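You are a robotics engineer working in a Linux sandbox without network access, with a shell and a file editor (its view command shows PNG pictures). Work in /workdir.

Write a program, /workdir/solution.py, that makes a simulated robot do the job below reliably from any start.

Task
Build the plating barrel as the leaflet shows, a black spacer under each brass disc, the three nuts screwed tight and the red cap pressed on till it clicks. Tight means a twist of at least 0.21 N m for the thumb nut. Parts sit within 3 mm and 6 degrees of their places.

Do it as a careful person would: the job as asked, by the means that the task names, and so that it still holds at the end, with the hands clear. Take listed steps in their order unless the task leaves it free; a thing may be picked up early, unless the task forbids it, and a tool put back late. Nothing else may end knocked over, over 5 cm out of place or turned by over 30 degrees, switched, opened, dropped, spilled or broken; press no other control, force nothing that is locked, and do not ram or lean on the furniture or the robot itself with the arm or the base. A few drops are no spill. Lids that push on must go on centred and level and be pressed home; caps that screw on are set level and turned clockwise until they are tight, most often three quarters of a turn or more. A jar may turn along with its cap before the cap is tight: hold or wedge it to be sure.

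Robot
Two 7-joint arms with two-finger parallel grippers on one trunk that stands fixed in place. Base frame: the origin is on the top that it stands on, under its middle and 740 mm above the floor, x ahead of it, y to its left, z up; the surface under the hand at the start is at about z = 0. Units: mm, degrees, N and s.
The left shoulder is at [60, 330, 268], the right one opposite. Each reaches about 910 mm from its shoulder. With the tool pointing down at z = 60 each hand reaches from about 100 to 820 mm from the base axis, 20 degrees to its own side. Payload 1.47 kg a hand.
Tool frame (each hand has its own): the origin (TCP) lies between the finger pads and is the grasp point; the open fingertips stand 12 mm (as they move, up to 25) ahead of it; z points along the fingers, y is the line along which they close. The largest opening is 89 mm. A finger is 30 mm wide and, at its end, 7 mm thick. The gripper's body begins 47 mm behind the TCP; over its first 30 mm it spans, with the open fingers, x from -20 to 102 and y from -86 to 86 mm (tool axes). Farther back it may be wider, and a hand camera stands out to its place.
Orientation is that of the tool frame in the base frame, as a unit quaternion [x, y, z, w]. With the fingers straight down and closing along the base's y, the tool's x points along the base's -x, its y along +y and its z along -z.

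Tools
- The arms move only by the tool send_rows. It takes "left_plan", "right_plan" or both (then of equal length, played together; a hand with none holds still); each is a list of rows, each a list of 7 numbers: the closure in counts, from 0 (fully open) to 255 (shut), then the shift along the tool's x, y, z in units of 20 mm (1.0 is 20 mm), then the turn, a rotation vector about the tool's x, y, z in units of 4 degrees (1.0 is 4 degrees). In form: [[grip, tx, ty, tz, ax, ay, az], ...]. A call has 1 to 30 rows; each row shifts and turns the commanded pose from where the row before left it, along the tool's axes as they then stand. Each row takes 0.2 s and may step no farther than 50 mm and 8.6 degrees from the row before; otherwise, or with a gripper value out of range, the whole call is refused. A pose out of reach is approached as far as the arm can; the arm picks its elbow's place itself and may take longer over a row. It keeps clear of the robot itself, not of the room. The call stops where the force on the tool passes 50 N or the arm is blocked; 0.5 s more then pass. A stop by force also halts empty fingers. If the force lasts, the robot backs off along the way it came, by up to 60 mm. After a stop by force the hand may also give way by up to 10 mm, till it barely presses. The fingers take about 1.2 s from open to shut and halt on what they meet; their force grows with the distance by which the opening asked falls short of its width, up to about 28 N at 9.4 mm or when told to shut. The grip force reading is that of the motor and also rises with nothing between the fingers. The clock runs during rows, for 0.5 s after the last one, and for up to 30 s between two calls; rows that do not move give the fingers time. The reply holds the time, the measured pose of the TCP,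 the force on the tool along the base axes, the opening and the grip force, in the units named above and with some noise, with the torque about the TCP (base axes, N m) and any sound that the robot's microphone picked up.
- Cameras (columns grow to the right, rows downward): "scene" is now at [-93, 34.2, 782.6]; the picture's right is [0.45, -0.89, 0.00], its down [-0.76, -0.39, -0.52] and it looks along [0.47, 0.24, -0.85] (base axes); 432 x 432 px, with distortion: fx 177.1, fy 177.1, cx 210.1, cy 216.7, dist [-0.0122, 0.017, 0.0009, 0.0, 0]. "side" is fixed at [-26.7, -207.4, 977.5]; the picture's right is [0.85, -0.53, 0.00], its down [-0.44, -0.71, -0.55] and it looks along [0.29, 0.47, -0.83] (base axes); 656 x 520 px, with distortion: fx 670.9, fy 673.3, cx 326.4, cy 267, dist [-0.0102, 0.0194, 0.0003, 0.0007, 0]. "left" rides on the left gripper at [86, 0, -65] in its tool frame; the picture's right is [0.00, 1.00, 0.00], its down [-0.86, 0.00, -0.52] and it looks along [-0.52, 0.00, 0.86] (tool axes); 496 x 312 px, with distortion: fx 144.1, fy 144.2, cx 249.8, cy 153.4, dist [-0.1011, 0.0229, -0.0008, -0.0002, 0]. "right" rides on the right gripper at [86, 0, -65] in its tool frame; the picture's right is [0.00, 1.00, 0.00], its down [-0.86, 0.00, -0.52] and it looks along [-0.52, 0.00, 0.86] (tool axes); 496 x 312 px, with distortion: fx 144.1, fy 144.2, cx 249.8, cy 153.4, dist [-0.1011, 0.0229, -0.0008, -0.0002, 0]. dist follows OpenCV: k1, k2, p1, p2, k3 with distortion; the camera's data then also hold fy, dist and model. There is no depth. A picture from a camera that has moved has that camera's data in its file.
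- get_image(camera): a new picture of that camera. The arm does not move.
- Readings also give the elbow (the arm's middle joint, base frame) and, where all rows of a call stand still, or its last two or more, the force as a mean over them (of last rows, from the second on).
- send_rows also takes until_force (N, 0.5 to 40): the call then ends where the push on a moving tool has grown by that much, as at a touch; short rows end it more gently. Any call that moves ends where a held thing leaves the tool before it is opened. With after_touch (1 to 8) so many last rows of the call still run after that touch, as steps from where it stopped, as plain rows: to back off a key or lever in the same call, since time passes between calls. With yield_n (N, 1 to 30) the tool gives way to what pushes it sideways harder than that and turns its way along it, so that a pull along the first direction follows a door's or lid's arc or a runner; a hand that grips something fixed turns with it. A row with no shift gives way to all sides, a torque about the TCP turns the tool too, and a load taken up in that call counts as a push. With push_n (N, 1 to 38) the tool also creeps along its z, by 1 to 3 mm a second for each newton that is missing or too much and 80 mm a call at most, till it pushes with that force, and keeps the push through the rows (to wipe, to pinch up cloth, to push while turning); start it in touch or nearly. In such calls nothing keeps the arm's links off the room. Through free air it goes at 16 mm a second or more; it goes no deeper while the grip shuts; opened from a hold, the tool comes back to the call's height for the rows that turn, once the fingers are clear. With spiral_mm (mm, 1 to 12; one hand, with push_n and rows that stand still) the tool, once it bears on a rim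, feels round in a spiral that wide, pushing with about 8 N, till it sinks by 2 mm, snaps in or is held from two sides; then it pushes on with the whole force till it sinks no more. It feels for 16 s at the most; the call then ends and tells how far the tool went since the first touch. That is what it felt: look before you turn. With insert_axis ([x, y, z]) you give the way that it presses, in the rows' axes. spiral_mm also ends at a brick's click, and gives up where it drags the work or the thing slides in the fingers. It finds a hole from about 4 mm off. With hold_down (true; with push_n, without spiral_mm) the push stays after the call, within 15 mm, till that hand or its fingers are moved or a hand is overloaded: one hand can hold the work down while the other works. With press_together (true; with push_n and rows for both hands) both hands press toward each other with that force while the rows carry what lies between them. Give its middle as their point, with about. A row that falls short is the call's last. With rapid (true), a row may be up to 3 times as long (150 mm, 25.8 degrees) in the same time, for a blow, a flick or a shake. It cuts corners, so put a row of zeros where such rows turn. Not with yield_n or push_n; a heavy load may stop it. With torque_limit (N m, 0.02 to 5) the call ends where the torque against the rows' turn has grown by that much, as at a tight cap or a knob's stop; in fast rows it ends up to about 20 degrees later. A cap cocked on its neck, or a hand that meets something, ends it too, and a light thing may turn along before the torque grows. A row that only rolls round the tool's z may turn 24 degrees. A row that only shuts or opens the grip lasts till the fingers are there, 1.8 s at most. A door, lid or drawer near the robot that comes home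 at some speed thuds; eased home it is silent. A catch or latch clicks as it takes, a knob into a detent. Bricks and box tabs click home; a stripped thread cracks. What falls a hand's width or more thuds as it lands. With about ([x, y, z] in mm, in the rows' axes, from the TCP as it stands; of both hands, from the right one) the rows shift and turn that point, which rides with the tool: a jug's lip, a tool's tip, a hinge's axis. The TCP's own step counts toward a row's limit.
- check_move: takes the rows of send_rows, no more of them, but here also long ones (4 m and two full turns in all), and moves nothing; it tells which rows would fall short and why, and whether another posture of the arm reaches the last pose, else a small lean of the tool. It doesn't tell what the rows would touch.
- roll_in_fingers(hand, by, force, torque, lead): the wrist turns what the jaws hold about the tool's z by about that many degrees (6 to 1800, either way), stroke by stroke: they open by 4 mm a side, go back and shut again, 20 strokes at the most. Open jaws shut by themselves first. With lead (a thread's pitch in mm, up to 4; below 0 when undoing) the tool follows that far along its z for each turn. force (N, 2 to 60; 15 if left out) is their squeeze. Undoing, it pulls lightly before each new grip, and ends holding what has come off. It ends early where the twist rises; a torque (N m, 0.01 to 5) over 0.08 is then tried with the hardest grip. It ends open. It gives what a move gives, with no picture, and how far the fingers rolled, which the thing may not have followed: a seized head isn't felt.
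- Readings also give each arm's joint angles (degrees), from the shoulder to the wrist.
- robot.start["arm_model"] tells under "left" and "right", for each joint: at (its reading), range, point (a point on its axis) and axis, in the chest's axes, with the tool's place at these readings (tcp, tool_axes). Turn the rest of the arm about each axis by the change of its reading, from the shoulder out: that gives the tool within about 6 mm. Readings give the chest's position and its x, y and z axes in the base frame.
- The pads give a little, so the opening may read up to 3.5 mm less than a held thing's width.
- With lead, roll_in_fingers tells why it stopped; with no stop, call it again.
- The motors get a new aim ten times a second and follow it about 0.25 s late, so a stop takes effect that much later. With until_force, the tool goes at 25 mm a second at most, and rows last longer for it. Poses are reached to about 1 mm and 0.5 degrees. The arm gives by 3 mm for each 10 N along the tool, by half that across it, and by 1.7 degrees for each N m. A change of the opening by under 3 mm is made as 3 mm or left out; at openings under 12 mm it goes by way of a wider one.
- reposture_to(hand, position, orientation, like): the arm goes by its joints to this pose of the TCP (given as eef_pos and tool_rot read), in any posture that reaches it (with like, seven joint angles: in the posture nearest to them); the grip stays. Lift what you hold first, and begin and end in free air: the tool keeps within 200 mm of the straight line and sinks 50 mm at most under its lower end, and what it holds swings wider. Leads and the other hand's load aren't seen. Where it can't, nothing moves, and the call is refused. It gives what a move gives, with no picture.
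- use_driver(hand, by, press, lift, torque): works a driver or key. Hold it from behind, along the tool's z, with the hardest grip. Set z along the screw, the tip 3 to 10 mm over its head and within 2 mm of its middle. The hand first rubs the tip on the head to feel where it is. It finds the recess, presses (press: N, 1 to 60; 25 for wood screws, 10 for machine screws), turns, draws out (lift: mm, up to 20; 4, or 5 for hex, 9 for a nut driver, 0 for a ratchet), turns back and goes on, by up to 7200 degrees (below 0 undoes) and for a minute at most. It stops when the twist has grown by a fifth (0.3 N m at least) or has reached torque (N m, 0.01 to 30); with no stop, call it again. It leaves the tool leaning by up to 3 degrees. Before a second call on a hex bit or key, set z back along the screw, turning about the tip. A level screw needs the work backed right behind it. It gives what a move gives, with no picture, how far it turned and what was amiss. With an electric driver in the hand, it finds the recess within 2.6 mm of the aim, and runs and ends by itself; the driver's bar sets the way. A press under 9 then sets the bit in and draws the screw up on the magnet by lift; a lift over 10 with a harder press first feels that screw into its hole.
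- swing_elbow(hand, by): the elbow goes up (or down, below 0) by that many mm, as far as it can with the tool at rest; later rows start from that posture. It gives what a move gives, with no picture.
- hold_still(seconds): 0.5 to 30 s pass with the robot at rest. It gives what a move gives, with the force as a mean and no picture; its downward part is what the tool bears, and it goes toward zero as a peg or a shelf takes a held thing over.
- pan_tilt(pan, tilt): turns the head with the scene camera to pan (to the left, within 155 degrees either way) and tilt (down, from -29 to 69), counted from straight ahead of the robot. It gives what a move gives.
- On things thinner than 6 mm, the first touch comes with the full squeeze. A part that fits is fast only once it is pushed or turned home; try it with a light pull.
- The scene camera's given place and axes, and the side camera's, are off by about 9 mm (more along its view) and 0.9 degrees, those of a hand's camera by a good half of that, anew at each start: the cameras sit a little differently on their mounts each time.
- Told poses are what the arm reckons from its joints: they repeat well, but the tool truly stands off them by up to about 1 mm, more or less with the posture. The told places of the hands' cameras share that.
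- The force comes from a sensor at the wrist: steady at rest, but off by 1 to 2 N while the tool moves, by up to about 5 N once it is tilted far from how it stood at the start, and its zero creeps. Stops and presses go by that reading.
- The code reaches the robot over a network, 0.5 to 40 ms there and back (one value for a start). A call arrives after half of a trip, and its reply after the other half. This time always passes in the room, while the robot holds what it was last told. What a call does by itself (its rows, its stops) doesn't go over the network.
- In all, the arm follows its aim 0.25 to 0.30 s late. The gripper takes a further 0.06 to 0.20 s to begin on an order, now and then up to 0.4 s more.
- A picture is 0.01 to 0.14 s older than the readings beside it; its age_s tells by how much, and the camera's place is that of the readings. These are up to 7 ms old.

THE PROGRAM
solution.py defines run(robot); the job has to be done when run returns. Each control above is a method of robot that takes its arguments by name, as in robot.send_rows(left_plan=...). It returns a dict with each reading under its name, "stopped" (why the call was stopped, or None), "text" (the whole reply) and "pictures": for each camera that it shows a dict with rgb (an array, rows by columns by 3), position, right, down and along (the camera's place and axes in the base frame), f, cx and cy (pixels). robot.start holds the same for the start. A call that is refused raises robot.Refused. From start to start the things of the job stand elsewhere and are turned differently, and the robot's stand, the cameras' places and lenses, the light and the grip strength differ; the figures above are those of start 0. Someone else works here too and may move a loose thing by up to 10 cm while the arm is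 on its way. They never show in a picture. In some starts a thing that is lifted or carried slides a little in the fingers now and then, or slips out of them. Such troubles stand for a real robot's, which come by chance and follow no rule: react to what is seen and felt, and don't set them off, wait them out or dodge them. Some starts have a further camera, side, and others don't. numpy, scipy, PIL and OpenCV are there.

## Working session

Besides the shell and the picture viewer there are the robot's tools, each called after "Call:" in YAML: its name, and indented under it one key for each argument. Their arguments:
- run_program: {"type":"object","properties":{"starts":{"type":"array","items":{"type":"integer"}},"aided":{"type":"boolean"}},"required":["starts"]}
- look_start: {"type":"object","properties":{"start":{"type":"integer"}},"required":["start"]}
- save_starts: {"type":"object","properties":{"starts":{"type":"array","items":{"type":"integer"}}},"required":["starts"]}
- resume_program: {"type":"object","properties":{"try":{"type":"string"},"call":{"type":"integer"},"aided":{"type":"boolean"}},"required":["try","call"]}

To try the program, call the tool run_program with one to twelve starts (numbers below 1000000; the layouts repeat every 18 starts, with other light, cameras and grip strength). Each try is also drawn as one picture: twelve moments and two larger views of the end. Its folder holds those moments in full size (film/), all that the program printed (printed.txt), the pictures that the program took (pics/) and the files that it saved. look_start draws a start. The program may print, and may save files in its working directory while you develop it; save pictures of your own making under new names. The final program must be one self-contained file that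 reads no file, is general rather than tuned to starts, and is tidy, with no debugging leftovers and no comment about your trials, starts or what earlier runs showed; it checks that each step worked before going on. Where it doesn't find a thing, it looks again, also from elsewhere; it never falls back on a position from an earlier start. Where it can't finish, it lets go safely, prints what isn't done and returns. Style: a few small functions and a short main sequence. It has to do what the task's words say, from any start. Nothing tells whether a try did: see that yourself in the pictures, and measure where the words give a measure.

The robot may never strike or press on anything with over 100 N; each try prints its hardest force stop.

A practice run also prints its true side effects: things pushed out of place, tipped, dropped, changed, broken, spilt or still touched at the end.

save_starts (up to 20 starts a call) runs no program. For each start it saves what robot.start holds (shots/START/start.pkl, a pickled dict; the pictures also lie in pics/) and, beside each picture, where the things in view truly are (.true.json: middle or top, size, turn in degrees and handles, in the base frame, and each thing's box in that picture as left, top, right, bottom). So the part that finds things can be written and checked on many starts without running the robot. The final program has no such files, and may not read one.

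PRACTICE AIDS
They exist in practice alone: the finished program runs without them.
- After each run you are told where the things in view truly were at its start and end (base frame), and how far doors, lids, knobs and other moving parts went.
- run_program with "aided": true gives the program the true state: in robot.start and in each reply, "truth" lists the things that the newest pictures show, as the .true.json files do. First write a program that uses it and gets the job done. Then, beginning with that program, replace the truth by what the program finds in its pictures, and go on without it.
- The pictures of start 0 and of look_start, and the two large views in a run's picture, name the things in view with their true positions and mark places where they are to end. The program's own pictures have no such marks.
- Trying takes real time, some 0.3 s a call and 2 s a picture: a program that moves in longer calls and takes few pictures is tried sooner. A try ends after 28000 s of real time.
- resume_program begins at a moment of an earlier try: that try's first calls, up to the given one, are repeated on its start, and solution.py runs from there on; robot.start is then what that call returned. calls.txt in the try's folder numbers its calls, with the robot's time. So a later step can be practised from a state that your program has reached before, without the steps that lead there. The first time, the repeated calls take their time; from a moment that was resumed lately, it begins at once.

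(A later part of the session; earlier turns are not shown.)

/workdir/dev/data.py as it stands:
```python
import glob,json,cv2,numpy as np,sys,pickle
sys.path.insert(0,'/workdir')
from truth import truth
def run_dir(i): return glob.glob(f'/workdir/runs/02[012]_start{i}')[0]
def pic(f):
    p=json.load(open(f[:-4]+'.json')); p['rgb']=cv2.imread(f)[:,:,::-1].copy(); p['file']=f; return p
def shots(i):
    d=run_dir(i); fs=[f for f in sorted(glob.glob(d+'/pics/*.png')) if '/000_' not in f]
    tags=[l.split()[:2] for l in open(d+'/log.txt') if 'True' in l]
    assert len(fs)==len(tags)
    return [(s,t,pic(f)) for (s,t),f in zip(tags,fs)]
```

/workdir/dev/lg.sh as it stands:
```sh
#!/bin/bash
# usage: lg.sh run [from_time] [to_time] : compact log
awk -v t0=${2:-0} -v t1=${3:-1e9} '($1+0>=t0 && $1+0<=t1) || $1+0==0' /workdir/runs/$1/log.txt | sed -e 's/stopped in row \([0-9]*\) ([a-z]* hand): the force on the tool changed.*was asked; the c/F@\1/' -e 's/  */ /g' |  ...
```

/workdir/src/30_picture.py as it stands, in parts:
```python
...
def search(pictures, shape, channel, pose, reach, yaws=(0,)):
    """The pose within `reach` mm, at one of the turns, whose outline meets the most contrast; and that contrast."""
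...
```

```bash
cd /workdir; grep -n "STEP" runs/037_start18/log.txt | tr '\n' ';' | cut -c1-1500; echo; grep "STEP" runs/037_start19/log.txt | tr '\n' ';'| cut -c1-1500; echo; t0=$(grep "STEP 15" runs/037_start19/log.txt | awk '{print $1}'); t1=$(grep "STEP 16" runs/037_start19/log.txt | awk '{print $1}'); awk -v a=$t0 -v b=$t1 '$1>=a && $1<=b' runs/037_start19/moves.txt | sed 's/  */ /g' | cut -c1-150
```

```text
1:   0.0 #0 STEP 0 survey;3:  66.5 #47 STEP 1 fit_rod;17: 114.9 #73 STEP 2 thread spacer 30;27: 145.6 #97 STEP 3 thread disc 46;37: 179.9 #121 STEP 4 thread spacer 54;47: 211.0 #145 STEP 5 thread disc 70;57: 242.3 #169 STEP 6 thread spacer 78;71: 297.2 #211 STEP 7 thread disc 94;81: 325.6 #235 STEP 8 fit_panel 30;92: 355.8 #259 STEP 9 fit_panel 90;104: 384.8 #282 STEP 10 fit_panel 150;115: 416.9 #306 STEP 11 fit_panel 210;127: 447.5 #330 STEP 12 fit_panel 270;138: 478.6 #354 STEP 13 fit_panel 330;149: 511.6 #378 STEP 14 fit_plate;167: 554.8 #416 STEP 15 fit_nut 0;191: 754.0 #537 STEP 16 fit_nut 120;215:1001.9 #688 STEP 17 fit_nut 240;232:1127.7 #757 STEP 18 fit_bush;253:1269.4 #848 STEP 19 fit_cap;263:1298.2 #869 STEP 20 put_back;

   0.0 #0 STEP 0 survey;  66.8 #48 STEP 1 fit_rod; 115.0 #74 STEP 2 thread spacer 30; 170.2 #116 STEP 3 thread disc 46; 201.2 #140 STEP 4 thread spacer 54; 266.4 #183 STEP 5 thread disc 70; 297.0 #207 STEP 6 thread spacer 78; 407.1 #287 STEP 7 thread disc 94; 459.1 #329 STEP 8 fit_panel 30; 488.8 #353 STEP 9 fit_panel 90; 518.9 #377 STEP 10 fit_panel 150; 549.5 #401 STEP 11 fit_panel 210; 579.4 #425 STEP 12 fit_panel 270; 610.6 #449 STEP 13 fit_panel 330; 642.3 #473 STEP 14 fit_plate; 674.3 #502 STEP 15 fit_nut 0; 815.7 #584 STEP 16 fit_nut 120; 948.5 #651 STEP 17 fit_nut 240;1119.4 #751 STEP 18 fit_bush;1153.2 #778 STEP 19 fit_cap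;1180.6 #799 STEP 20 put_back;

 674.3 #501 send l [326.2 330.2 215. ] F [ 0. 0.1 -0.9] T [-0.02, 0.02, 0.0] op 47.2 
 677.1 #503 send l [327.3 330.1 290.2] F [ 0. 0.3 -0.3] T [-0.07, 0.01, 0.0] op 47.2 
 678.4 #504 send l [327.5 330.1 290.3] F [ 0. 0.3 -0.5] T [-0.05, 0.02, 0.0] op 44.4 
 680.8 #505 repo l [366.4 1.9 290.2] F [ 0.2 0.2 -0.5] T [-0.03, 0.05, 0.0] op 44.4 
 683.5 #507 send l [366.9 -2.7 101.2] F [ 0.4 0.4 -0.6] T [-0.05, 0.07, 0.0] op 44.4 
 684.8 #509 send l [367.7 -1. 76.6] F [ 0.3 0.3 -0.1] T [-0.07, 0.05, -0.02] op 44.4 
 686.7 #510 send l [367. -1.5 46.6] F [-0.1 0.1 -0.2] T [-0.02, -0.01, 0.0] op 44.4 {'until_force': 6} 
 688.0 #511 send l [367.5 -1.9 46.2] F [ 0. 0.3 -0.3] T [-0.04, 0.02, 0.0] op 30.0 
 689.5 #512 send l [367.4 -1.5 76.8] F [ 0. 0.5 -0.5] T [-0.06, 0.02, 0.0] op 30.0 
 691.2 #513 send l [366.6 -0.8 289. ] F [ 0. 0.4 -0.4] T [-0.06, 0.01, 0.0] op 30.0 
 693.6 #514 repo l [317.4 389.9 290.2] F [ 0.1 0.2 -0.9] T [-0.03, 0.03, 0.0] op 30.0 
 694.7 #516 send l [318.2 389.8 214.1] F [ 0. 0.1 -0.6] T [-0.01, 0.03, -0.01] op 30.0 
 696.0 #518 send l [317.3 390.4 173.5] F [-0.2 0.4 -0.7] T [-0.06, -0.01, -0.01] op 30.0 
 697.6 #519 send l [317. 390.3 160.1] F [ 0. 0.3 -0.8] T [-0.05, 0.01, -0.01] op 30.0 {'until_force': 4} 
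 698.9 #520 send l [317.4 390.4 158.3] F [-0.3 0. 0.1] T [-0.03, 0.04, -0.01] op 30.0 {'until_force': 4} FORCE
 699.6 #521 send l [317. 390.5 163.1] F [ 0.2 0.1 -0.6] T [-0.02, 0.03, -0.02] op 30.0 
 700.6 #522 send l [318.6 388.7 160.7] F [ 0. 0. -0.7] T [-0.01, 0.01, 0.0] op 30.0 {'until_force': 4} 
 701.7 #523 send l [318.6 388.9 158.6] F [-0.1 0.2 0. ] T [-0.04, -0.02, 0.0] op 30.0 {'until_force': 4} FORCE
 702.7 #524 send l [318. 388.8 164.1] F [-0.2 0.2 -0.5] T [-0.03, -0.02, 0.0] op 30.0 
 703.6 #525 send l [317.4 391. 159.8] F [-0.2 0.4 -0.3] T [-0.05, -0.01, -0.01] op 30.0 {'until_force': 4} 
 705.0 #526 send l [316.7 391.5 158.8] F [-0.4 -0.4 0.5] T [-0.05, 0.03, 0.0] op 30.0 {'until_force': 4} FORCE
 705.7 #527 send l [316.9 391.6 163.4] F [ 0. 0.3 -0.6] T [-0.05, 0.01, -0.01] op 30.0 
 706.7 #528 send l [316. 389.4 160.2] F [ 0. 0.1 -0.6] T [-0.01, 0.02, -0.01] op 30.0 {'until_force': 4} 
 708.7 #529 send l [315.8 389.6 152.3] F [ 0.2 0.8 -0.7] T [-0.07, 0.1, 0.01] op 30.0 {'until_force': 4} FORCE
 710.1 #530 send l [316.5 389.6 152. ] F [-1.2 -0.2 2.6] T [-0.01, 0.09, 0.02] op 30.0 {'push_n': 3, 'torque_limit': 0.1} 
 711.2 #531 send l [316.5 389.6 150.7] F [ 0.1 0.4 -0.5] T [-0.06, 0.03, 0.0] op 40.4 
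 714.4 #532 send l [315.6 389.6 150.3] F [ 0. 0.2 -0.3] T [-0.02, 0.01, 0.0] op 40.4 
 715.1 #533 send l [316.6 390.5 152.4] F [ 0. 0.1 -0.5] T [-0.01, 0.01, 0.0] op 40.4 
 716.5 #534 send l [316.5 389.8 152.4] F [-0.4 -2. 0.2] T [-0.12, 0.1, 0.0] op 30.0 
 720.5 #535 send l [317.1 390.5 151.6] F [2.1 1.7 1.7] T [0.17, 0.22, 0.03] op 30.0 {'push_n': 3, 'torque_limit': 0.1} 
 721.6 #536 send l [316.5 390.4 150.5] F [ 0. 0.2 -0.3] T [-0.01, 0.02, -0.01] op 40.0 
 724.8 #537 send l [316.1 390.3 150.8] F [ 0.5 -0.2 -0.3] T [0.01, 0.09, -0.02] op 40.0 
 725.5 #538 send l [316.4 390. 150.3] F [ 0.1 0.2 -0.8] T [-0.03, 0.03, -0.02] op 40.0 
 726.9 #539 send l [316.7 390.3 150.6] F [0.2 0.5 0.2] T [-0.06, 0.06, -0.01] op 29.6 
 731.4 #540 send l [317.1 390.5 149.9] F [1.2 2.7 2.2] T [0.04, 0.08, 0.0] op 29.6 {'push_n': 3, 'torque_limit': 0.1} 
 732.3 #541 send l [316.6 390.1 149.3] F [ 0.5 0.3 -0.6] T [-0.04, 0.09, 0.0] op 40.4 
 735.4 #542 send l [316.2 390.3 148.9] F [ 0. 0.2 -0.6] T [-0.03, 0.02, -0.01] op 40.4 
 736.2 #543 send l [316. 390.1 150.3] F [ 0.1 0. -0.3] T [-0.01, 0.03, -0.01] op 40.4 
 737.5 #544 send l [315.9 390.2 150.3] F [ 0.1 0.5 -0.2] T [0.02, 0.03, 0.0] op 30.0 
 742.5 #545 send l [316.4 390. 149.5] F [-1.1 1. 3. ] T [-0.02, 0.06, 0.02] op 30.0 {'push_n': 3, 'torque_limit': 0.1} 
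 743.6 #546 send l [316.2 389.5 148.8] F [-0.1 0.1 -0.2] T [-0.02, 0.0, -0.01] op 40.4 
 746.8 #547 send l [316.3 389.6 148. ] F [ 0.2 0.3 -0.7] T [-0.04, 0.05, 0.0] op 40.4 
 747.5 #548 send l [315.3 390.7 149.3] F [ 0.7 0.1 -0.5] T [-0.02, 0.12, -0.01] op 40.4 
 748.9 #549 send l [315.3 390.4 149.5] F [-0.6 -1.6 -0.6] T [-0.06, 0.06, 0.0] op 30.0 
 752.4 #550 send l [316. 389.9 148.7] F [ 0.1 -3.2 4.2] T [-0.03, 0.11, 0.0] op 30.0 {'push_n': 3, 'torque_limit': 0.1} 
 753.8 #551 send l [316. 389.8 148.6] F [-0.1 0.2 -0.3] T [-0.03, 0.01, -0.01] op 39.6 
 756.9 #552 send l [316.3 390.7 147. ] F [ 0. 0.2 -0.5] T [-0.03, 0.02, -0.01] op 40.0 
 757.7 #553 send l [315.6 390.3 147.5] F [ 0.1 -0.2 -0.9] T [0.03, 0.04, -0.01] op 39.6 
 759.0 #554 send l [315.7 390.7 148.3] F [ 0.6 1. -0.3] T [0.04, 0.03, -0.01] op 29.6 
 763.5 #555 send l [316. 390.2 147.4] F [-0.9 0.7 2.8] T [-0.06, 0.12, -0.02] op 29.6 {'push_n': 3, 'torque_limit': 0.1} 
 764.7 #556 send l [315.7 389.9 146. ] F [ 0.4 0.1 -0.5] T [-0.02, 0.07, 0.0] op 40.4 
 767.9 #557 send l [315.2 389.8 146.3] F [-0.2 0.3 -0.6] T [-0.06, 0.02, 0.0] op 40.4 
 768.7 #558 send l [315.9 390.8 147.4] F [ 0.5 0.3 -0.5] T [-0.04, 0.09, 0.0] op 40.4 
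 769.8 #559 send l [315.8 390.5 147.6] F [-0.4 -1.6 0. ] T [-0.02, 0.05, 0.0] op 30.0 
 774.3 #560 send l [316.6 390.6 146.7] F [-1.5 -0.4 3.4] T [-0.09, 0.05, 0.01] op 30.0 {'push_n': 3, 'torque_limit': 0.1} 
 775.5 #561 send l [316.5 390.6 145.5] F [ 0.5 0.3 -0.7] T [-0.04, 0.09, -0.01] op 40.4 
 778.6 #562 send l [316.4 390.7 145.4] F [-0.5 0. -1.1] T [-0.02, -0.05, 0.01] op 40.4 
 779.3 #563 send l [316. 390.1 147.9] F [ 0.2 -0.2 -0.8] T [0.02, 0.05, -0.02] op 40.4 
 780.7 #564 send l [316.1 390.1 148.1] F [ 0.1 1.7 -0.4] T [-0.01, -0.01, -0.01] op 30.0 
 787.6 #565 send l [316.2 390.5 147.5] F [2.1 2.3 1.4] T [0.04, 0.15, -0.02] op 30.0 {'push_n': 3, 'torque_limit': 0.1} 
 788.8 #566 send l [316. 390.7 146.8] F [ 0.1 0.3 -0.5] T [-0.03, 0.02, -0.01] op 40.0 
 791.3 #567 send l [316.4 390.5 146.9] F [ 0.1 0.2 -0.7] T [-0.03, 0.04, -0.01] op 40.0 
 792.1 #568 send l [316.2 390.4 146.7] F [ 0.5 -0.1 -0.8] T [0.02, 0.09, -0.01] op 40.0 
 793.5 #569 send l [315.7 390.3 147.3] F [ 0.2 2.1 -0.4] T [-0.03, 0.05, 0.01] op 30.0 
 795.5 #570 send l [315.8 390.4 147.2] F [ 1.7 0.6 -0.7] T [-0.04, 0.19, -0.1] op 30.0 {'push_n': 3, 'torque_limit': 0.1} TORQUE
 796.6 #571 send l [315.8 390.4 147.1] F [ 0.6 0.3 -0.5] T [-0.03, 0.11, -0.01] op 40.4 
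 797.8 #572 send l [315.9 390.5 146.9] F [ 0.2 -0.2 -0.4] T [0.03, 0.05, -0.01] op 40.4 
 798.5 #573 send l [315.9 390.4 148. ] F [ 0.3 0.2 -0.4] T [-0.03, 0.06, -0.01] op 40.4 
 799.9 #574 send l [315.9 390.2 148.2] F [ 0.1 -1.2 -0.4] T [0.0, 0.08, -0.01] op 30.0 
 801.2 #575 send l [316. 390.2 148.1] F [-2.5 -0.9 4.7] T [-0.06, 0.1, -0.02] op 30.0 {'push_n': 6} 
 803.0 #576 send l [316.2 390.4 148.1] F [-3.7 -0.6 6.7] T [-0.08, 0.09, 0.21] op 30.0 {'push_n': 6} 
 804.7 #577 send l [316.6 390. 147.5] F [ 0.7 -1.7 4.4] T [-0.05, 0.08, 0.19] op 29.6 {'push_n': 6} 
 806.5 #578 send l [316.9 390.5 147. ] F [-2.1 0.9 6. ] T [0.01, -0.07, 0.31] op 29.6 {'push_n': 6} 
 808.2 #579 send l [316.9 390.7 146.2] F [ 1. -0.3 4.8] T [-0.07, 0.17, 0.26] op 30.0 {'push_n': 6} 
 809.6 #580 send l [316.8 390.7 146.2] F [ 0.3 0.3 -0.5] T [-0.05, 0.07, -0.01] op 38.8 
 810.8 #581 send l [316. 390.1 163.8] F [ 0.3 0.1 -0.9] T [-0.02, 0.06, -0.01] op 38.8 
 811.7 #582 send l [315.5 389.6 214.4] F [ 0.3 0.5 -0.8] T [-0.08, 0.06, 0.0] op 38.8 
 815.7 #583 repo l [315.7 389.2 214.7] F [ 0.4 0.1 -0.7] T [-0.02, 0.07, -0.01] op 38.8 
```

```bash
cd /workdir; grep -l roll_in_fingers dev/*.py runs/*/solution.py runs/*/calls.txt 2>/dev/null | head -20; ls runs; ls runs/037_start19; grep -h roll_in runs/*/calls.txt | head -20 | cut -c1-250
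```

```text
runs/012_start0/solution.py
runs/013_start0/solution.py
runs/012_start0/calls.txt
runs/013_start0/calls.txt
002_start0
003_start0
004_start0
005_start14
006_start10
007_start13
008_start0
009_start0
010_start0
011_start0
012_start0
013_start0
014_start0
015_start0
016_start0
017_start0
018_start0
018_start12
019_start0
019_start1
019_start12
019_start15
020_start0
021_start1
021_start2
021_start3
021_start4
021_start5
021_start6
021_start7
021_start8
021_start9
022_start10
022_start11
022_start12
022_start13
022_start14
022_start15
022_start16
022_start17
023_start13
023_start5
023_start9
024_start13
024_start2
024_start5
024_start7
025_start13
026_start13
027_start13
028_start13
029_start13
030_start13
031_start0
031_start1
032_start0
033_start4
033_start8
034_start4
034_start8
035_start18
035_start19
036_start4
036_start8
037_start18
037_start19
calls.txt
film
film.png
log.txt
model.pkl
moves.txt
pics
pics.pkl
printed.txt
solution.py
step1.pkl
step10.pkl
step11.pkl
step12.pkl
step13.pkl
step14.pkl
step15.pkl
step16.pkl
step17.pkl
step18.pkl
step19.pkl
step2.pkl
step20.pkl
step3.pkl
step4.pkl
step5.pkl
step6.pkl
step7.pkl
step8.pkl
step9.pkl
60 102.1 s roll_in_fingers
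62 153.8 s roll_in_fingers
64 204.7 s roll_in_fingers
60 102.1 s roll_in_fingers
62 153.8 s roll_in_fingers
64 204.7 s roll_in_fingers
66 229.9 s roll_in_fingers
```

```bash
cd /workdir; awk '$1>=754 && $1<=1002' runs/037_start18/moves.txt | sed 's/  */ /g' | grep -E "push_n" | cut -c1-150; cat runs/037_start18/printed.txt | head; ls runs/037_start18
```

```text
 780.2 #556 send l [247.3 220.4 151.6] F [1. 2.1 2.5] T [0.05, 0.0, 0.0] op 29.2 {'push_n': 3, 'torque_limit': 0.1} 
 789.8 #561 send l [247.5 220.6 151.1] F [0.4 2.5 5.3] T [0.08, 0.13, 0.0] op 30.0 {'push_n': 3, 'torque_limit': 0.1} 
 800.2 #566 send l [247.5 220.9 149.4] F [1.7 2.5 2. ] T [0.13, -0.07, -0.01] op 30.0 {'push_n': 3, 'torque_limit': 0.1} 
 810.2 #571 send l [247.9 220.4 149. ] F [1.7 2.5 3.3] T [-0.02, 0.13, 0.0] op 29.6 {'push_n': 3, 'torque_limit': 0.1} 
 820.2 #576 send l [247.1 220.3 147.8] F [1.3 3.4 3.1] T [0.1, -0.01, 0.0] op 29.6 {'push_n': 3, 'torque_limit': 0.1} 
 830.4 #581 send l [247.8 220.4 147. ] F [1.1 2.5 2.4] T [-0.05, -0.08, 0.0] op 30.0 {'push_n': 3, 'torque_limit': 0.1} 
 840.2 #586 send l [246.8 220.6 146. ] F [-1.6 -0.6 3.1] T [0.08, -0.05, -0.05] op 29.6 {'push_n': 3, 'torque_limit': 0.1} 
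 853.0 #591 send l [247.4 220.5 146.6] F [0.6 3.3 5.1] T [0.12, 0.07, 0.0] op 29.6 {'push_n': 3, 'torque_limit': 0.1} 
 861.0 #596 send l [246.9 220.4 147.1] F [-0.5 0.4 1.4] T [0.01, -0.18, -0.12] op 30.0 {'push_n': 3, 'torque_limit': 0.1} TORQUE
 866.5 #601 send l [246.9 220.1 146.9] F [-2.2 1.2 5.5] T [0.09, 0.06, -0.02] op 30.0 {'push_n': 6} 
 868.3 #602 send l [246.9 220.2 146.9] F [-2.3 1.1 5.8] T [0.16, 0.04, 0.14] op 30.0 {'push_n': 6} 
 870.1 #603 send l [247.1 220.1 146.3] F [ 0.4 -1.6 4.2] T [0.06, 0.07, 0.13] op 29.6 {'push_n': 6} 
 871.9 #604 send l [246.8 219.9 145.6] F [-2. -0.7 6.2] T [0.06, 0.12, 0.29] op 29.6 {'push_n': 6} 
 873.7 #605 send l [247.1 220. 144.9] F [-3.7 1.1 7.2] T [0.1, 0.09, 0.12] op 30.0 {'push_n': 6} 
 875.5 #606 send l [246.9 219.9 144.3] F [-3.1 1.5 7.4] T [0.06, 0.08, 0.21] op 29.6 {'push_n': 6} 
 877.2 #607 send l [247.3 220.4 143.4] F [-2. 1.3 4.8] T [0.07, 0.08, 0.22] op 30.0 {'push_n': 6} 
 883.6 #612 send l [246.8 220.4 147.4] F [-2.5 0.9 5.1] T [0.0, 0.07, -0.01] op 30.0 {'push_n': 6} 
 885.4 #613 send l [247.1 219.7 146.5] F [-1.4 -1.5 4.1] T [0.05, 0.03, 0.12] op 29.6 {'push_n': 6} 
 887.1 #614 send l [247.2 220.3 145.7] F [-1. -0.7 4.2] T [0.05, 0.06, 0.22] op 30.0 {'push_n': 6} 
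 888.9 #615 send l [247.3 220.1 144.9] F [-1.2 -0.6 4. ] T [0.08, 0.04, 0.2] op 29.6 {'push_n': 6} 
 890.7 #616 send l [247.4 220.1 144.2] F [-1.6 -1.5 4.4] T [0.02, 0.07, 0.2] op 30.0 {'push_n': 6} 
 892.5 #617 send l [247.2 220.6 143.4] F [-1.5 1.2 4.8] T [0.16, 0.14, 0.19] op 29.2 {'push_n': 6} 
 894.3 #618 send l [247.7 221.1 142.1] F [-2.2 1.5 5.1] T [0.12, 0.07, 0.21] op 30.0 {'push_n': 6} 
 900.6 #623 send l [246.9 221. 146.8] F [-0.9 1. 5.4] T [0.07, -0.09, -0.03] op 30.0 {'push_n': 6} 
 902.4 #624 send l [246.9 220.6 145.9] F [ 0.3 -1.1 4.3] T [0.03, 0.0, 0.04] op 29.6 {'push_n': 6} 
 904.2 #625 send l [247.1 220.5 145.2] F [-1.2 -0.9 6.9] T [0.04, 0.05, 0.21] op 30.0 {'push_n': 6} 
 906.0 #626 send l [246.9 220.5 144.2] F [ 0.4 -1.2 4. ] T [0.04, 0.01, 0.17] op 29.6 {'push_n': 6} 
 907.8 #627 send l [247. 220.6 143.2] F [ 0.5 -1.3 3.8] T [-0.07, 0.04, 0.18] op 30.0 {'push_n': 6} 
 909.6 #628 send l [246.7 220.4 142. ] F [-0.7 0.9 5.4] T [0.1, 0.13, 0.13] op 29.6 {'push_n': 6} 
 911.4 #629 send l [246.7 220.6 142. ] F [0. 1.3 5.7] T [0.01, 0.01, 0.21] op 30.0 {'push_n': 6} 
 918.5 #634 send l [246.7 220. 145.9] F [-0.5 1.3 5. ] T [0.04, 0.19, 0.09] op 29.6 {'push_n': 6} 
 920.3 #635 send l [246.7 219.8 145.4] F [-0.5 -0.5 4.3] T [0.01, 0.05, 0.12] op 29.6 {'push_n': 6} 
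 922.1 #636 send l [246.4 219.4 144.6] F [-1.6 -0.6 6.8] T [0.09, 0.17, 0.23] op 29.6 {'push_n': 6} 
 923.9 #637 send l [246.1 219.7 143.5] F [-1.1 -1.3 6.1] T [0.03, 0.13, 0.11] op 29.6 {'push_n': 6} 
 925.7 #638 send l [246.1 219.8 142.5] F [-1. 0.7 5. ] T [0.07, 0.12, 0.23] op 29.6 {'push_n': 6} 
 927.5 #639 send l [245.9 219.7 142.1] F [-2.9 2.1 8. ] T [0.02, 0.13, 0.13] op 29.6 {'push_n': 6} 
 929.2 #640 send l [245.9 220. 142.1] F [-4.7 0.4 7. ] T [0.0, 0.07, 0.3] op 29.6 {'push_n': 6} 
 935.8 #645 send l [246.4 221.9 145.2] F [-3. 1.6 5.9] T [0.07, -0.08, 0.0] op 29.6 {'push_n': 6} 
 937.6 #646 send l [246.8 221.1 144.5] F [-2.2 -1.3 5.4] T [-0.01, 0.08, 0.15] op 30.0 {'push_n': 6} 
 939.4 #647 send l [246.7 221.7 143.7] F [-3.8 -0.1 6.6] T [0.01, -0.04, 0.24] op 29.6 {'push_n': 6} 
 941.1 #648 send l [247.1 221.7 142.5] F [0.2 2.2 4.7] T [0.06, 0.02, 0.16] op 29.6 {'push_n': 6} 
 942.9 #649 send l [247.1 221.7 142.3] F [0. 1.8 4.8] T [0.14, -0.02, 0.33] op 29.6 {'push_n': 6} 
 944.9 #650 send l [247.1 221.8 142.2] F [0.6 0.6 7.2] T [0.17, -0.02, 0.16] op 29.6 {'push_n': 6} 
 946.7 #651 send l [246.9 221.5 142.3] F [ 0. -0.3 6.7] T [0.13, 0.06, 0.3] op 29.6 {'push_n': 6} 
 953.5 #656 send l [245.8 222.1 145.5] F [1.4 3.1 4.8] T [0.16, -0.14, -0.05] op 29.6 {'push_n': 6} 
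 955.2 #657 send l [246.1 221.5 144.7] F [2.8 0.5 3.4] T [0.05, -0.06, 0.16] op 30.0 {'push_n': 6} 
 957.0 #658 send l [246.2 220.9 143.9] F [1.5 1.1 6.2] T [0.06, 0.04, 0.26] op 29.6 {'push_n': 6} 
 958.8 #659 send l [246.2 221.5 142.6] F [ 0.3 -0.4 3.8] T [-0.03, 0.05, 0.15] op 30.0 {'push_n': 6} 
 960.7 #660 send l [246.3 221.5 142.2] F [2.2 3. 4.6] T [-0.03, -0.07, 0.34] op 29.6 {'push_n': 6} 
 962.5 #661 send l [246.2 221.5 142.3] F [0.4 3.4 7.3] T [0.06, 0.05, 0.11] op 30.0 {'push_n': 6} 
 964.3 #662 send l [246.3 221.4 142.2] F [0.9 1.4 7.3] T [-0.08, -0.03, 0.32] op 29.6 {'push_n': 6} 
 970.6 #667 send l [246.4 221.3 145.4] F [-5.5 -0.5 6. ] T [0.01, 0.04, -0.01] op 29.2 {'push_n': 6} 
 972.4 #668 send l [246.8 220.9 144.6] F [-1.4 -0.8 5.7] T [0.04, 0.14, 0.17] op 30.0 {'push_n': 6} 
 974.2 #669 send l [246.5 220.9 143.8] F [-2.8 -1.4 4. ] T [0.04, 0.04, 0.15] op 29.2 {'push_n': 6} 
 976.0 #670 send l [246.5 220.9 142.5] F [-3.6 0.3 5. ] T [0.06, 0.08, 0.18] op 30.0 {'push_n': 6} 
 977.8 #671 send l [246.6 221.6 142.2] F [-3.2 1.1 5.1] T [0.17, 0.01, 0.31] op 29.2 {'push_n': 6} 
 979.6 #672 send l [246.6 221.7 142.1] F [-2.7 2.9 7.6] T [0.12, 0.01, 0.2] op 30.0 {'push_n': 6} 
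 981.4 #673 send l [246.9 222.5 142.3] F [-2.5 1.5 5.5] T [0.1, -0.02, 0.28] op 29.6 {'push_n': 6} 
 987.7 #678 send l [247.3 221.3 145.3] F [2. 3.1 5.1] T [0.07, 0.18, 0.02] op 29.6 {'push_n': 6} 
 989.6 #679 send l [247.1 220.4 144.7] F [-0.5 -0.1 6.3] T [-0.02, 0.06, 0.22] op 30.0 {'push_n': 6} 
 991.4 #680 send l [246.6 220.3 143.6] F [-1.7 -0.8 6. ] T [-0.02, 0.17, 0.15] op 29.6 {'push_n': 6} 
 993.2 #681 send l [246.3 220.4 142.3] F [-1.1 -1.6 3.6] T [-0.01, 0.11, 0.21] op 30.0 {'push_n': 6} 
 995.0 #682 send l [246.1 220.8 142.1] F [-1.4 0.8 5.4] T [0.09, 0.11, 0.28] op 29.2 {'push_n': 6} 
 996.7 #683 send l [245.8 220.6 142.1] F [-3.5 1.6 6.9] T [-0.07, -0.01, 0.23] op 30.0 {'push_n': 6} 
The plating barrel is built.
calls.txt
film
film.png
log.txt
model.pkl
moves.txt
pics
pics.pkl
printed.txt
solution.py
step1.pkl
step10.pkl
step11.pkl
step12.pkl
step13.pkl
step14.pkl
step15.pkl
step16.pkl
step17.pkl
step18.pkl
step19.pkl
step2.pkl
step20.pkl
step3.pkl
step4.pkl
step5.pkl
step6.pkl
step7.pkl
step8.pkl
step9.pkl
```

```bash
cd /workdir; tail -1 runs/037_start18/log.txt; tail -1 runs/037_start19/log.txt; dev/lg.sh 037_start18 754 1002 | head -30; awk '$1>=838 && $1<=866' runs/037_start18/moves.txt | sed 's/  */ /g' | cut -c1-150; cat dev/x6.py | head -60
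```

```text
1362.4 #910 end cpu 66.621347302
1184.1 #801 end cpu 63.05696557
 0.0 #0 STEP 0 survey
 754.0 #537 shows nut pic68 0.79+0.73 dz -1.4 true None
 754.0 #537 STEP 16 fit_nut 120
 754.0 #537 sweep [101.1 180. ]
 754.0 #537 sweep [116.1 300. ]
 754.0 #537 sweep [101.1 180. ]
 754.0 #537 sweep [116.1 300. ]
 759.8 #541 hover nut l [142 78 0] h=-75 lean=0 cost=0.4
 761.8 #543 locate nut pic69 moved [-0.8 -1.3 0. ] score 0.72 support 0.78 
 769.6 #548 held nut 29.2
 771.4 #550 hover nut l [247 217 117] h=11 lean=0 cost=0.7
 772.6 #552 locate wheel pic70 moved [ 0.2 0.2 -2.4] score 0.61 support 0.68 err [ 1.4 0.1 -0.3]
 772.6 #552 scan pic70 shift -0.0 score 0.08
 772.6 #552 offset nut [ 0.6 -0. 28.1]
 777.8 #555 ! l [245.9 219.7 152.1] F [0. 0.1 0.4] T [0.01, 0.03, -0.02] op 29.2 FORCE
 777.8 #555 sweep [113.7 285. ]
 861.0 #596 ! l [246.9 220.4 147.1] F [-0.5 0.4 1.4] T [0.01, -0.18, -0.12] op 30.0 TORQUE
 877.2 #607 tighten 0.24 rest -0.03 z 143.4
 894.3 #618 tighten 0.22 rest -0.03 z 142.1
 911.4 #629 tighten 0.16 rest -0.03 z 142.0
 929.2 #640 tighten 0.16 rest -0.03 z 142.1
 946.7 #651 tighten 0.20 rest -0.04 z 142.3
 964.3 #662 tighten 0.14 rest -0.03 z 142.2
 981.4 #673 tighten 0.24 rest -0.04 z 142.3
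 996.7 #683 tighten 0.26 rest -0.03 z 142.1
1001.9 #688 shows nut pic71 0.75+0.37 dz -3.1 true None
1001.9 #688 STEP 17 fit_nut 240
1001.9 #688 sweep [203.7 285. ]
1001.9 #688 sweep [128.7 300. ]
1001.9 #688 sweep [203.7 285. ]
 840.2 #586 send l [246.8 220.6 146. ] F [-1.6 -0.6 3.1] T [0.08, -0.05, -0.05] op 29.6 {'push_n': 3, 'torque_limit': 0.1} 
 841.2 #587 send l [246.8 220.6 144.9] F [ 0.2 -0.3 0. ] T [0.01, 0.03, -0.03] op 40.3 
 844.2 #588 send l [247.3 220.9 145.4] F [ 0.1 -0.4 0.2] T [0.05, 0.01, -0.04] op 40.3 
 845.0 #589 send l [246.7 220.2 147.6] F [ 0.1 -0.4 0.1] T [0.03, 0.0, -0.03] op 40.3 
 846.4 #590 send l [246.6 220.2 147.6] F [-0.8 -0.1 0.3] T [0.02, -0.07, -0.07] op 29.6 
 853.0 #591 send l [247.4 220.5 146.6] F [0.6 3.3 5.1] T [0.12, 0.07, 0.0] op 29.6 {'push_n': 3, 'torque_limit': 0.1} 
 854.6 #592 send l [247.4 220.6 146.6] F [ 0.1 -0.1 0.2] T [0.0, 0.01, -0.03] op 40.3 
 857.4 #593 send l [246.5 219.9 145. ] F [ 0.1 -0.4 0. ] T [0.03, 0.0, -0.03] op 40.3 
 858.1 #594 send l [247.4 220.6 147.2] F [ 0. -0.2 0.2] T [0.0, 0.0, -0.03] op 40.3 
 859.3 #595 send l [246.9 220.4 147.3] F [-2.3 -1.3 0.8] T [0.03, 0.06, -0.02] op 30.0 
 861.0 #596 send l [246.9 220.4 147.1] F [-0.5 0.4 1.4] T [0.01, -0.18, -0.12] op 30.0 {'push_n': 3, 'torque_limit': 0.1} TORQUE
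 862.2 #597 send l [246.9 220.4 147.1] F [-0.2 -0.3 0.1] T [0.03, -0.03, -0.03] op 40.0 
 863.2 #598 send l [247. 220.2 147.1] F [ 0.2 -0.3 0.2] T [0.03, 0.02, -0.03] op 40.0 
 864.0 #599 send l [247. 220.2 146.9] F [-0.1 -0.3 0.3] T [0.03, -0.01, -0.03] op 40.0 
 865.1 #600 send l [246.9 220.2 146.9] F [-0.5 -0.7 0.4] T [0.03, 0.0, -0.02] op 30.0 
def run(robot):
    robot=Spy(robot); b=Bench(robot); b.survey(); rng=np.random.default_rng(int(abs(b.wheel.pose[0])))
    pickle.dump({k:robot.start[k] for k in('arm_model','chest position')},open('model.pkl','wb'))
    for name,n in (('cap',1),('bush',1),('nut',3),('spacer',3),('disc',2),('plate',1),('panel',3),('rod',1)):
        for k in range(n):
            try:
                P=sorted([p for t in b.named(name) for p in plans(b,t)],key=lambda p:p.cost)
                if not P: continue
                rise=Arm.rise; Arm.rise=lambda s,z=TRAVEL: rise(s,z) if not b.hold else None
                try: pick(b,P)
                finally: Arm.rise=rise
                h=b.hold; a=h.arm; dz=rng.uniform(40,250); start=h.thing.pose.copy()
                a.slide(at_height(a.pos,min(290,a.pos[2]+dz)),a.rot@turn(rng.normal(0,3,3))); top=h.pose()[2]
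                a.fingers(h.width+5); b.hold=None; a.rise(); robot.hold_still(seconds=2); a.fingers(88); a.look(); t=true_near(name,start)
                print(name,f"from {start[2]:.0f} fell {top:.0f} lean {h.lean}",'none' if t is None else f"-> moved {flat(t[:2]-start[:2]):.0f} z {t[2]:.0f} tilt {t[4]:.0f}")
            except Trouble as e: print(name,e)
    b.overview()
```

```bash
cd /workdir; for r in runs/03[0-7]* runs/02[4-9]*; do if [ -f $r/moves.txt ] && grep -q "'push_n': 6" $r/moves.txt; then echo $r; grep "'push_n': 6" $r/moves.txt | python3 -c "
import sys,re
out=[];last=0
for l in sys.stdin:
    n=int(re.search(r'#(\d+)',l).group(1)); z=float(re.findall(r'\[([^\]]*)\]',l)[0].split()[2]); T=eval(re.search(r'T (\[[^\]]*\])',l).group(1))[2]
    out.append(('| ' if 0<n-last-1<10 else '\n  ' if n-last>10 else '')+f'{T:.2f}'[1:].replace('0.','-.')+('*' if z<142.6 else '')); last=n
print(' '.join(out))
"; fi; done; cat dev/lib.py | head -40
```

```text
runs/030_start13
| -.03 | .38 | .24 | .36 | .37* | .41* | -.02 | .36 | -.12 | -.22 | -.26 | -.24 | -.27 | -.22 | -.30 | -.24 | -.14 | -.39 | -.39 | -.29 | -.20 | -.22 | -.17
runs/031_start0

  .00 .15 .31 .31 
  .00 .19 .20 .33 .30 
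  -.06 .23 .31 .27
runs/037_start18

  -.06 .14 .23 .10 .25 .07 .28 | .06 .16 .19 .18 .25 .11 .25 | -.02 .15 .14 .16 .27 .16* .23* | -.01 .23 .11 .18 .25* .25* 
  -.02 .14 .13 .29 .12 .21 .22 | -.01 .12 .22 .20 .20 .19 .21* | -.03 .04 .21 .17 .18 .13* .21* | .09 .12 .23 .11 .23* .13* .30* | .00 .15 .24 .16* .33* .16* .30* | -.05 .16 .26 .15 .34* .11* .32* | -.01 .17 .15 .18* .31* .20* .28* | .02 .22 .15 .21* .28* .23* 
  -.07 .15 .26 .14 .23 .23
runs/037_start19

  -.02 .21 .19 .31 .26 
  -.01 .11 .31 .28 
  .06 .13 .26 .23 .29 .23 .32 | .00 .23 .41 .22 .31 .22 .38 | -.11 .29 .39
runs/028_start13

  .01 | .13 | .20 | .20 | .27 | .23 | .23 | .30 | .34 | .36 | .38 | .36 | .27 | .26 | .31 | .31 | .42 | .25 | .29 | .27 | .22 | .30 | .39
runs/029_start13
| .00 | .00 | .00 | -.01 | -.01 | .00 | .00 | .00 | -.01 | -.01 | -.01 | .00 | .00 | -.01 | .00 | .00 | -.01 | -.01 | -.01 | .00 | .00 | -.01 | -.01
import sys,glob,types,time,pickle
sys.path.insert(0,'/workdir/dev')
for _f in sorted(glob.glob('/workdir/src/*.py')): exec(compile(open(_f).read(),_f,'exec'))
from data import *
np.set_printoptions(suppress=True,precision=2,linewidth=170)
def wheel_truth(i):
    t=[t for t in truth(i) if 'wheel' in t['name']][0]; return np.array([*t['centre'][:2],0,t['yaw']],float)
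def load(i,mounts=None):
    A={s:types.SimpleNamespace(side=s,mount=np.zeros(6) if mounts is None else mounts[i,s]) for s in('left','right')}
    return A,[(s,t,Picture(A[s],p)) for s,t,p in shots(i)]
def draw(p,shape,pose,box=None,sc=5,gain=1.0):
    im=np.clip(p.colours*120*gain,0,255).astype(np.uint8)[:,:,::-1]
    px,n=outline(p,shape,pose)
    c=px.mean(0); h=box or int(abs(px-c).max()+8); x0,y0=int(c[0]-h),int(c[1]-h)
    im=cv2.copyMakeBorder(im,200,200,200,200,0)[y0+200:y0+200+2*h,x0+200:x0+200+2*h]
    im=cv2.resize(im,None,fx=sc,fy=sc,interpolation=cv2.INTER_CUBIC)
    for q in px: cv2.circle(im,(int((q[0]-x0+.5)*sc),int((q[1]-y0+.5)*sc)),1,(0,0,255),-1)
    return im
def sheet(ims,cols,out='/workdir/view/a.png'):
    h=max(i.shape[0] for i in ims); w=max(i.shape[1] for i in ims)
    ims=[cv2.copyMakeBorder(i,0,h-i.shape[0],0,w-i.shape[1],0) for i in ims]
    while len(ims)%cols: ims.append(ims[0]*0)
    cv2.imwrite(out,np.vstack([np.hstack(ims[i:i+cols]) for i in range(0,len(ims),cols)]))
def recs(run):
    """records of a dev run, each with .pic"""
    d=f'/workdir/runs/{run}'; R=pickle.load(open(d+'/pics.pkl','rb'))
    fs=[f for f in sorted(glob.glob(d+'/pics/*.png')) if '/000_' not in f][-len(R):]
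    out=[]
    for k,(r,f) in enumerate(zip(R,fs),1):
        o=types.SimpleNamespace(**r); o.k=k; o.file=f; o.run=run; out.append(o)
    return out
def P_(r): 
    p=Picture(r,pic(r.file)); return p
def tru(r,name,pose):
    T=r.truth; T=T['things'] if isinstance(T,dict) else T
    c=[t for t in T if name in t['name']]
    if not c: return None
    t=min(c,key=lambda t:np.linalg.norm(np.array(t['centre'][:2])-pose[:2])+abs(t['foot_top_z'][0]-pose[2]))
    return np.array([*t['centre'][:2],t['foot_top_z'][0],t['yaw'],t['tilt']],float)
def crop(r,box=(170,90,330,240),sc=3,over=(),gain=1.3):
```

```bash
cd /workdir; dev/lg.sh 037_start19 0 460 200 | grep -v -E "scan|offset|inhand|shows" | head -90
```

```text
 0.0 #0 STEP 0 survey
 66.8 #48 survey wheel[316 316 0 97] tray[300 82 0 273] rack[192 512 0 111] plate[169 698 0 52] leaflet[ 438 -364 0 0] leaflet[478 468 0 -13] rod[357 169 8 273] cap[363 57 19 273] nut[366 0 18 0] nut[
 66.8 #48 STEP 1 fit_rod
 90.1 #51 hover rod l [357 169 8] h=-27 lean=0 cost=0.1
 91.5 #53 locate rod pic21 moved [ 0.1 -2.1 0. ] score 0.42 support 0.60 err [-0.4 1. 0. ]
 98.7 #58 held rod 10.0
 100.7 #60 hover rod l [316 316 16] h=-7 lean=0 cost=0.1
 102.3 #62 locate wheel pic22 moved [-0.3 0.6 -0.4] score 0.49 support 0.54 err [ 0.2 1.1 -1.5]
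 104.5 #65 locate wheel pic23 moved [0.4 0.2 0.4] score 0.43 support 0.46 err [ 0.5 1.3 -1. ]
 111.9 #70 ! l [317.4 317.1 145.6] F [-0.9 -1.2 0.2] T [-0.06, 0.02, 0.0] op 10.0 FORCE
 115.0 #74 STEP 2 thread spacer 30
 121.5 #78 hover spacer l [132 200 0] h=-60 lean=20 cost=13.4
 123.5 #80 locate spacer pic25 moved [-0.3 -0. 0. ] score 0.98 support 0.86 err [ 0.7 1. -12. ]
 130.9 #85 held spacer 18.0
 132.5 #87 hover spacer l [120 122 0] h=-75 lean=20 cost=1.3
 138.8 #90 ! l [120.2 121.7 30.9] F [-0.1 -0.1 1. ] T [-0.03, -0.03, -0.01] op 18.0 FORCE
 145.0 #96 hover spacer l [120 122 0] h=-75 lean=0 cost=0.0
 147.1 #98 locate spacer pic26 moved [ 1.2 -0.8 0. ] score 0.94 support 0.86 err [ 1.2 0.2 -12. ]
 154.7 #103 held spacer 18.0
 156.8 #105 hover spacer l [316 317 78] h=-7 lean=0 cost=0.1
 158.0 #107 locate wheel pic27 moved [-0.1 -0.1 0. ] score 0.53 support 0.52 err [ 0.4 1.2 -1. ]
 170.2 #116 STEP 3 thread disc 46
 176.7 #120 hover disc l [298 108 18] h=-60 lean=0 cost=0.4
 178.7 #122 locate disc pic29 moved [ 1.6 -0.6 0. ] score 0.54 support 0.63 err [ 0.6 0.4 27. ]
 185.9 #127 held disc 35.6
 187.6 #129 hover disc l [316 317 78] h=-7 lean=0 cost=0.1
 188.8 #131 locate wheel pic30 moved [ 0.1 -0.1 0. ] score 0.50 support 0.46 err [ 0.5 1.1 -1. ]
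 201.2 #140 STEP 4 thread spacer 54
 209.8 #144 hover spacer l [184 296 0] h=90 lean=-50 cost=17.9
 212.7 #147 locate spacer pic32 moved [-0.5 -1.3 0. ] score 0.93 support 1.00 err [ 0.5 0.7 -20. ]
 220.8 #152 held spacer 17.6
 220.8 #152 refused reposture_to it found no way there; nothing moved
 220.8 #152 refused reposture_to it found no way there; nothing moved
 220.8 #152 refused reposture_to it found no way there; nothing moved
 220.8 #152 refused reposture_to it found no way there; nothing moved
 220.8 #152 refused reposture_to it found no way there; nothing moved
 220.8 #152 refused reposture_to it found no way there; nothing moved
 220.8 #152 refused reposture_to it found no way there; nothing moved
 220.8 #152 refused reposture_to it found no way there; nothing moved
 220.8 #152 refused reposture_to it found no way there; nothing moved
 220.8 #152 refused reposture_to it found no way there; nothing moved
 220.8 #152 refused reposture_to it found no way there; nothing moved
 220.8 #152 refused reposture_to it found no way there; nothing moved
 220.8 #152 TROUBLE neither hand can get there ['fetch', 'set_aside', 'g', 'hover']
 220.8 #152 refused reposture_to it found no way there; nothing moved
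 226.5 #154 hover spacer l [360 482 0] h=120 lean=-50 cost=10.9
 242.3 #163 hover spacer l [360 482 0] h=30 lean=0 cost=0.1
 244.3 #165 locate spacer pic33 moved [-1. -0.4 0. ] score 0.96 support 0.73 err [ 0. 0.6 10. ]
 251.7 #170 held spacer 17.6
 253.1 #172 hover spacer l [316 317 78] h=-7 lean=0 cost=0.1
 254.3 #174 locate wheel pic34 moved [-0. -0.3 -0.2] score 0.54 support 0.50 err [ 0.5 0.8 -1.2]
 266.4 #183 STEP 5 thread disc 70
 272.0 #187 hover disc l [302 52 18] h=-90 lean=0 cost=0.8
 274.0 #189 locate disc pic36 moved [ 1.1 -0.9 0. ] score 0.53 support 0.68 err [ 1.1 0.1 27. ]
 281.7 #194 held disc 36.0
 283.5 #196 hover disc l [316 316 78] h=-7 lean=0 cost=0.1
 284.7 #198 locate wheel pic37 moved [0.3 0.4 0.1] score 0.51 support 0.50 err [ 0.8 1.2 -1.1]
 297.0 #207 STEP 6 thread spacer 78
 300.3 #211 hover rod l [316 317 32] h=-7 lean=0 cost=0.1
 301.5 #213 locate wheel pic39 moved [-0.3 -0.2 0.3] score 0.54 support 0.51 err [ 0.5 1. -0.8]
 320.0 #225 FOUND wheel [324. 326.5 0. 100. ] true [323. 326. 0. -81. 0.]
 324.8 #228 hover spacer l [198 338 0] h=90 lean=-60 cost=23.8
 327.7 #231 locate spacer pic43 moved [-1.2 -0.8 0. ] score 0.89 support 1.00 err [ 0.8 0.2 -1. ]
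 335.7 #236 held spacer 17.6
 335.7 #236 refused reposture_to it found no way there; nothing moved
 335.7 #236 refused reposture_to it found no way there; nothing moved
 335.7 #236 refused reposture_to it found no way there; nothing moved
 335.7 #236 refused reposture_to it found no way there; nothing moved
 335.7 #236 refused reposture_to it found no way there; nothing moved
 335.7 #236 refused reposture_to it found no way there; nothing moved
 335.7 #236 refused reposture_to it found no way there; nothing moved
 335.7 #236 refused reposture_to it found no way there; nothing moved
 335.7 #236 refused reposture_to it found no way there; nothing moved
 335.7 #236 refused reposture_to it found no way there; nothing moved
 342.0 #239 hover spacer l [400 482 0] h=15 lean=-60 cost=5.5
 346.8 #241 ! l [386.5 477.6 48.7] F [-0.8 -0.5 0. ] T [0.03, -0.05, 0.02] op 17.6 left hand out of reach, approached as far as the arm can: row 3 (row 3: joint 7 at its end (1 is at the shoulder); sh
 347.6 #242 ! l [386.4 477.4 48.7] F [-1. -0.2 0.1] T [0.01, -0.06, -0.03] op 17.6 left hand out of reach, approached as far as the arm can: row 1 (row 1: joint 7 at its end (1 is at the shoulder); sh
 348.3 #243 ! l [386.3 477.2 47.7] F [-0.6 -0.2 0. ] T [0.01, -0.04, 0.0] op 17.6 left hand out of reach, approached as far as the arm can: row 1 (row 1: joint 7 at its end (1 is at the shoulder); sho
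 349.1 #244 ! l [386.3 477.2 47.8] F [-1. -0.4 -0.2] T [0.04, -0.09, 0.01] op 17.6 left hand out of reach, approached as far as the arm can: row 1 (row 1: joint 7 at its end (1 is at the shoulder); sh
 349.8 #245 ! l [386.3 477.2 47.8] F [-0.6 -0.3 -0.1] T [0.02, -0.05, 0.0] op 17.6 left hand out of reach, approached as far as the arm can: row 1 (row 1: joint 7 at its end (1 is at the shoulder); sh
 350.6 #246 ! l [386.3 477.2 47.8] F [-0.7 -0.3 0.3] T [0.01, 0.0, 0.01] op 17.6 left hand out of reach, approached as far as the arm can: row 1 (row 1: joint 7 at its end (1 is at the shoulder); shor
 350.6 #246 TROUBLE the left arm does not get down far enough ['set_aside', 'seat', 'lower', 'lower']
 355.2 #247 refused reposture_to it found no way there; nothing moved
 357.9 #249 hover spacer l [400 482 0] h=-60 lean=-60 cost=6.0
 372.8 #258 hover spacer l [400 482 0] h=30 lean=0 cost=0.2
 374.7 #260 locate spacer pic44 moved [-1.3 1. 0. ] score 0.95 support 0.86 err [-0.3 -0. 29. ]
 382.3 #265 held spacer 17.6
 383.8 #267 hover spacer l [324 326 78] h=-5 lean=0 cost=0.1
 385.0 #269 locate wheel pic45 moved [ 0.4 0.3 -1.6] score 0.54 support 0.49 err [ 1.4 0.8 -0.6]
 389.5 #272 ! l [325.6 327.2 173.9] F [-0.1 0.1 1.4] T [0.01, 0.0, -0.01] op 17.6 FORCE
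```

```bash
cd /workdir; awk '$1>=297 && $1<=321' runs/037_start19/moves.txt | sed 's/  */ /g' | cut -c1-190; grep -n "FOUND" -B6 runs/037_start18/log.txt | cut -c1-170 | sed 's/  */ /g' | grep -E "hover|FOUND|!|STEP"; grep -E "FOUND" runs/037_start19/log.txt
```

```text
 297.0 #206 send l [317.3 317.3 215.1] F [-0.1 0.2 -0.2] T [-0.04, -0.02, -0.02] op 45.6 
 298.6 #208 send l [317. 317.7 289.8] F [0.1 0.1 0. ] T [-0.04, 0.03, -0.01] op 45.6 
 299.6 #209 send l [317.1 317.8 289.7] F [ 0.3 0.4 -0.3] T [-0.06, 0.06, -0.01] op 50.8 
 300.3 #210 repo l [317.1 317.8 289.8] F [ 0.3 0.2 -0.2] T [-0.03, 0.06, -0.02] op 50.8 
 301.5 #212 send l [317.1 316.9 215.7] F [0.3 0.1 0.1] T [0.0, 0.06, -0.01] op 50.8 
 302.7 #214 send l [316.2 317.1 185.7] F [0.2 0.1 0.8] T [0.0, 0.04, -0.02] op 50.8 
 304.3 #215 send l [316.8 316.8 161.5] F [0.3 0. 0. ] T [0.01, 0.05, -0.01] op 50.8 {'until_force': 6} 
 306.0 #216 send l [316.7 316.6 161.2] F [ 0.1 -0.1 -0.1] T [0.02, 0.04, -0.01] op 10.0 
 309.0 #217 send l [346.3 334.5 160.9] F [-1.2 -2.1 0.7] T [-0.26, 0.17, -0.01] op 10.4 {'until_force': 8} 
 310.3 #218 send l [346.6 334.7 161.1] F [ 0. -0.1 0. ] T [0.01, 0.02, -0.01] op 50.4 
 311.6 #219 send l [346.3 335. 289.9] F [ 0.4 0. -0.4] T [-0.01, 0.06, -0.01] op 50.4 
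 314.3 #220 repo l [351.7 364.7 290.4] F [-0.1 0. 0. ] T [-0.01, -0.01, -0.01] op 50.4 
 317.1 #222 repo l [316.3 334.2 290.3] F [ 0.3 0.1 -0.2] T [-0.01, 0.05, -0.02] op 50.4 
 320.0 #224 repo l [352.6 304.7 290.5] F [0.2 0.3 0. ] T [-0.04, 0.04, -0.02] op 50.4 
229-1106.5 #742 ! l [351.7 203.3 147.1] F [0.8 0.5 1. ] T [0.0, 0.05, -0.13] op 29.6 TORQUE
232-1127.7 #757 STEP 18 fit_bush
233-1141.8 #761 hover rod l [305 244 32] h=-26 lean=0 cost=0.1
235:1197.0 #796 FOUND wheel [391.5 196. 0. 80. ] true [390. 195. 0. -99. 0.]
261-1295.2 #865 ! l [392.2 195.2 172.3] F [-0.7 0. 1. ] T [-0.09, 0.01, -0.03] op 18.9 snap FORCE
263-1298.2 #869 STEP 20 put_back
264-1301.4 #873 hover bush l [391 196 119] h=-25 lean=0 cost=0.1
266:1355.0 #908 FOUND wheel [310. 242.5 0. 80. ] true [ 308. 241. 0. -101. 0.]
 320.0 #225 FOUND wheel [324.  326.5   0.  100. ] true [323. 326.   0. -81.   0.]
```

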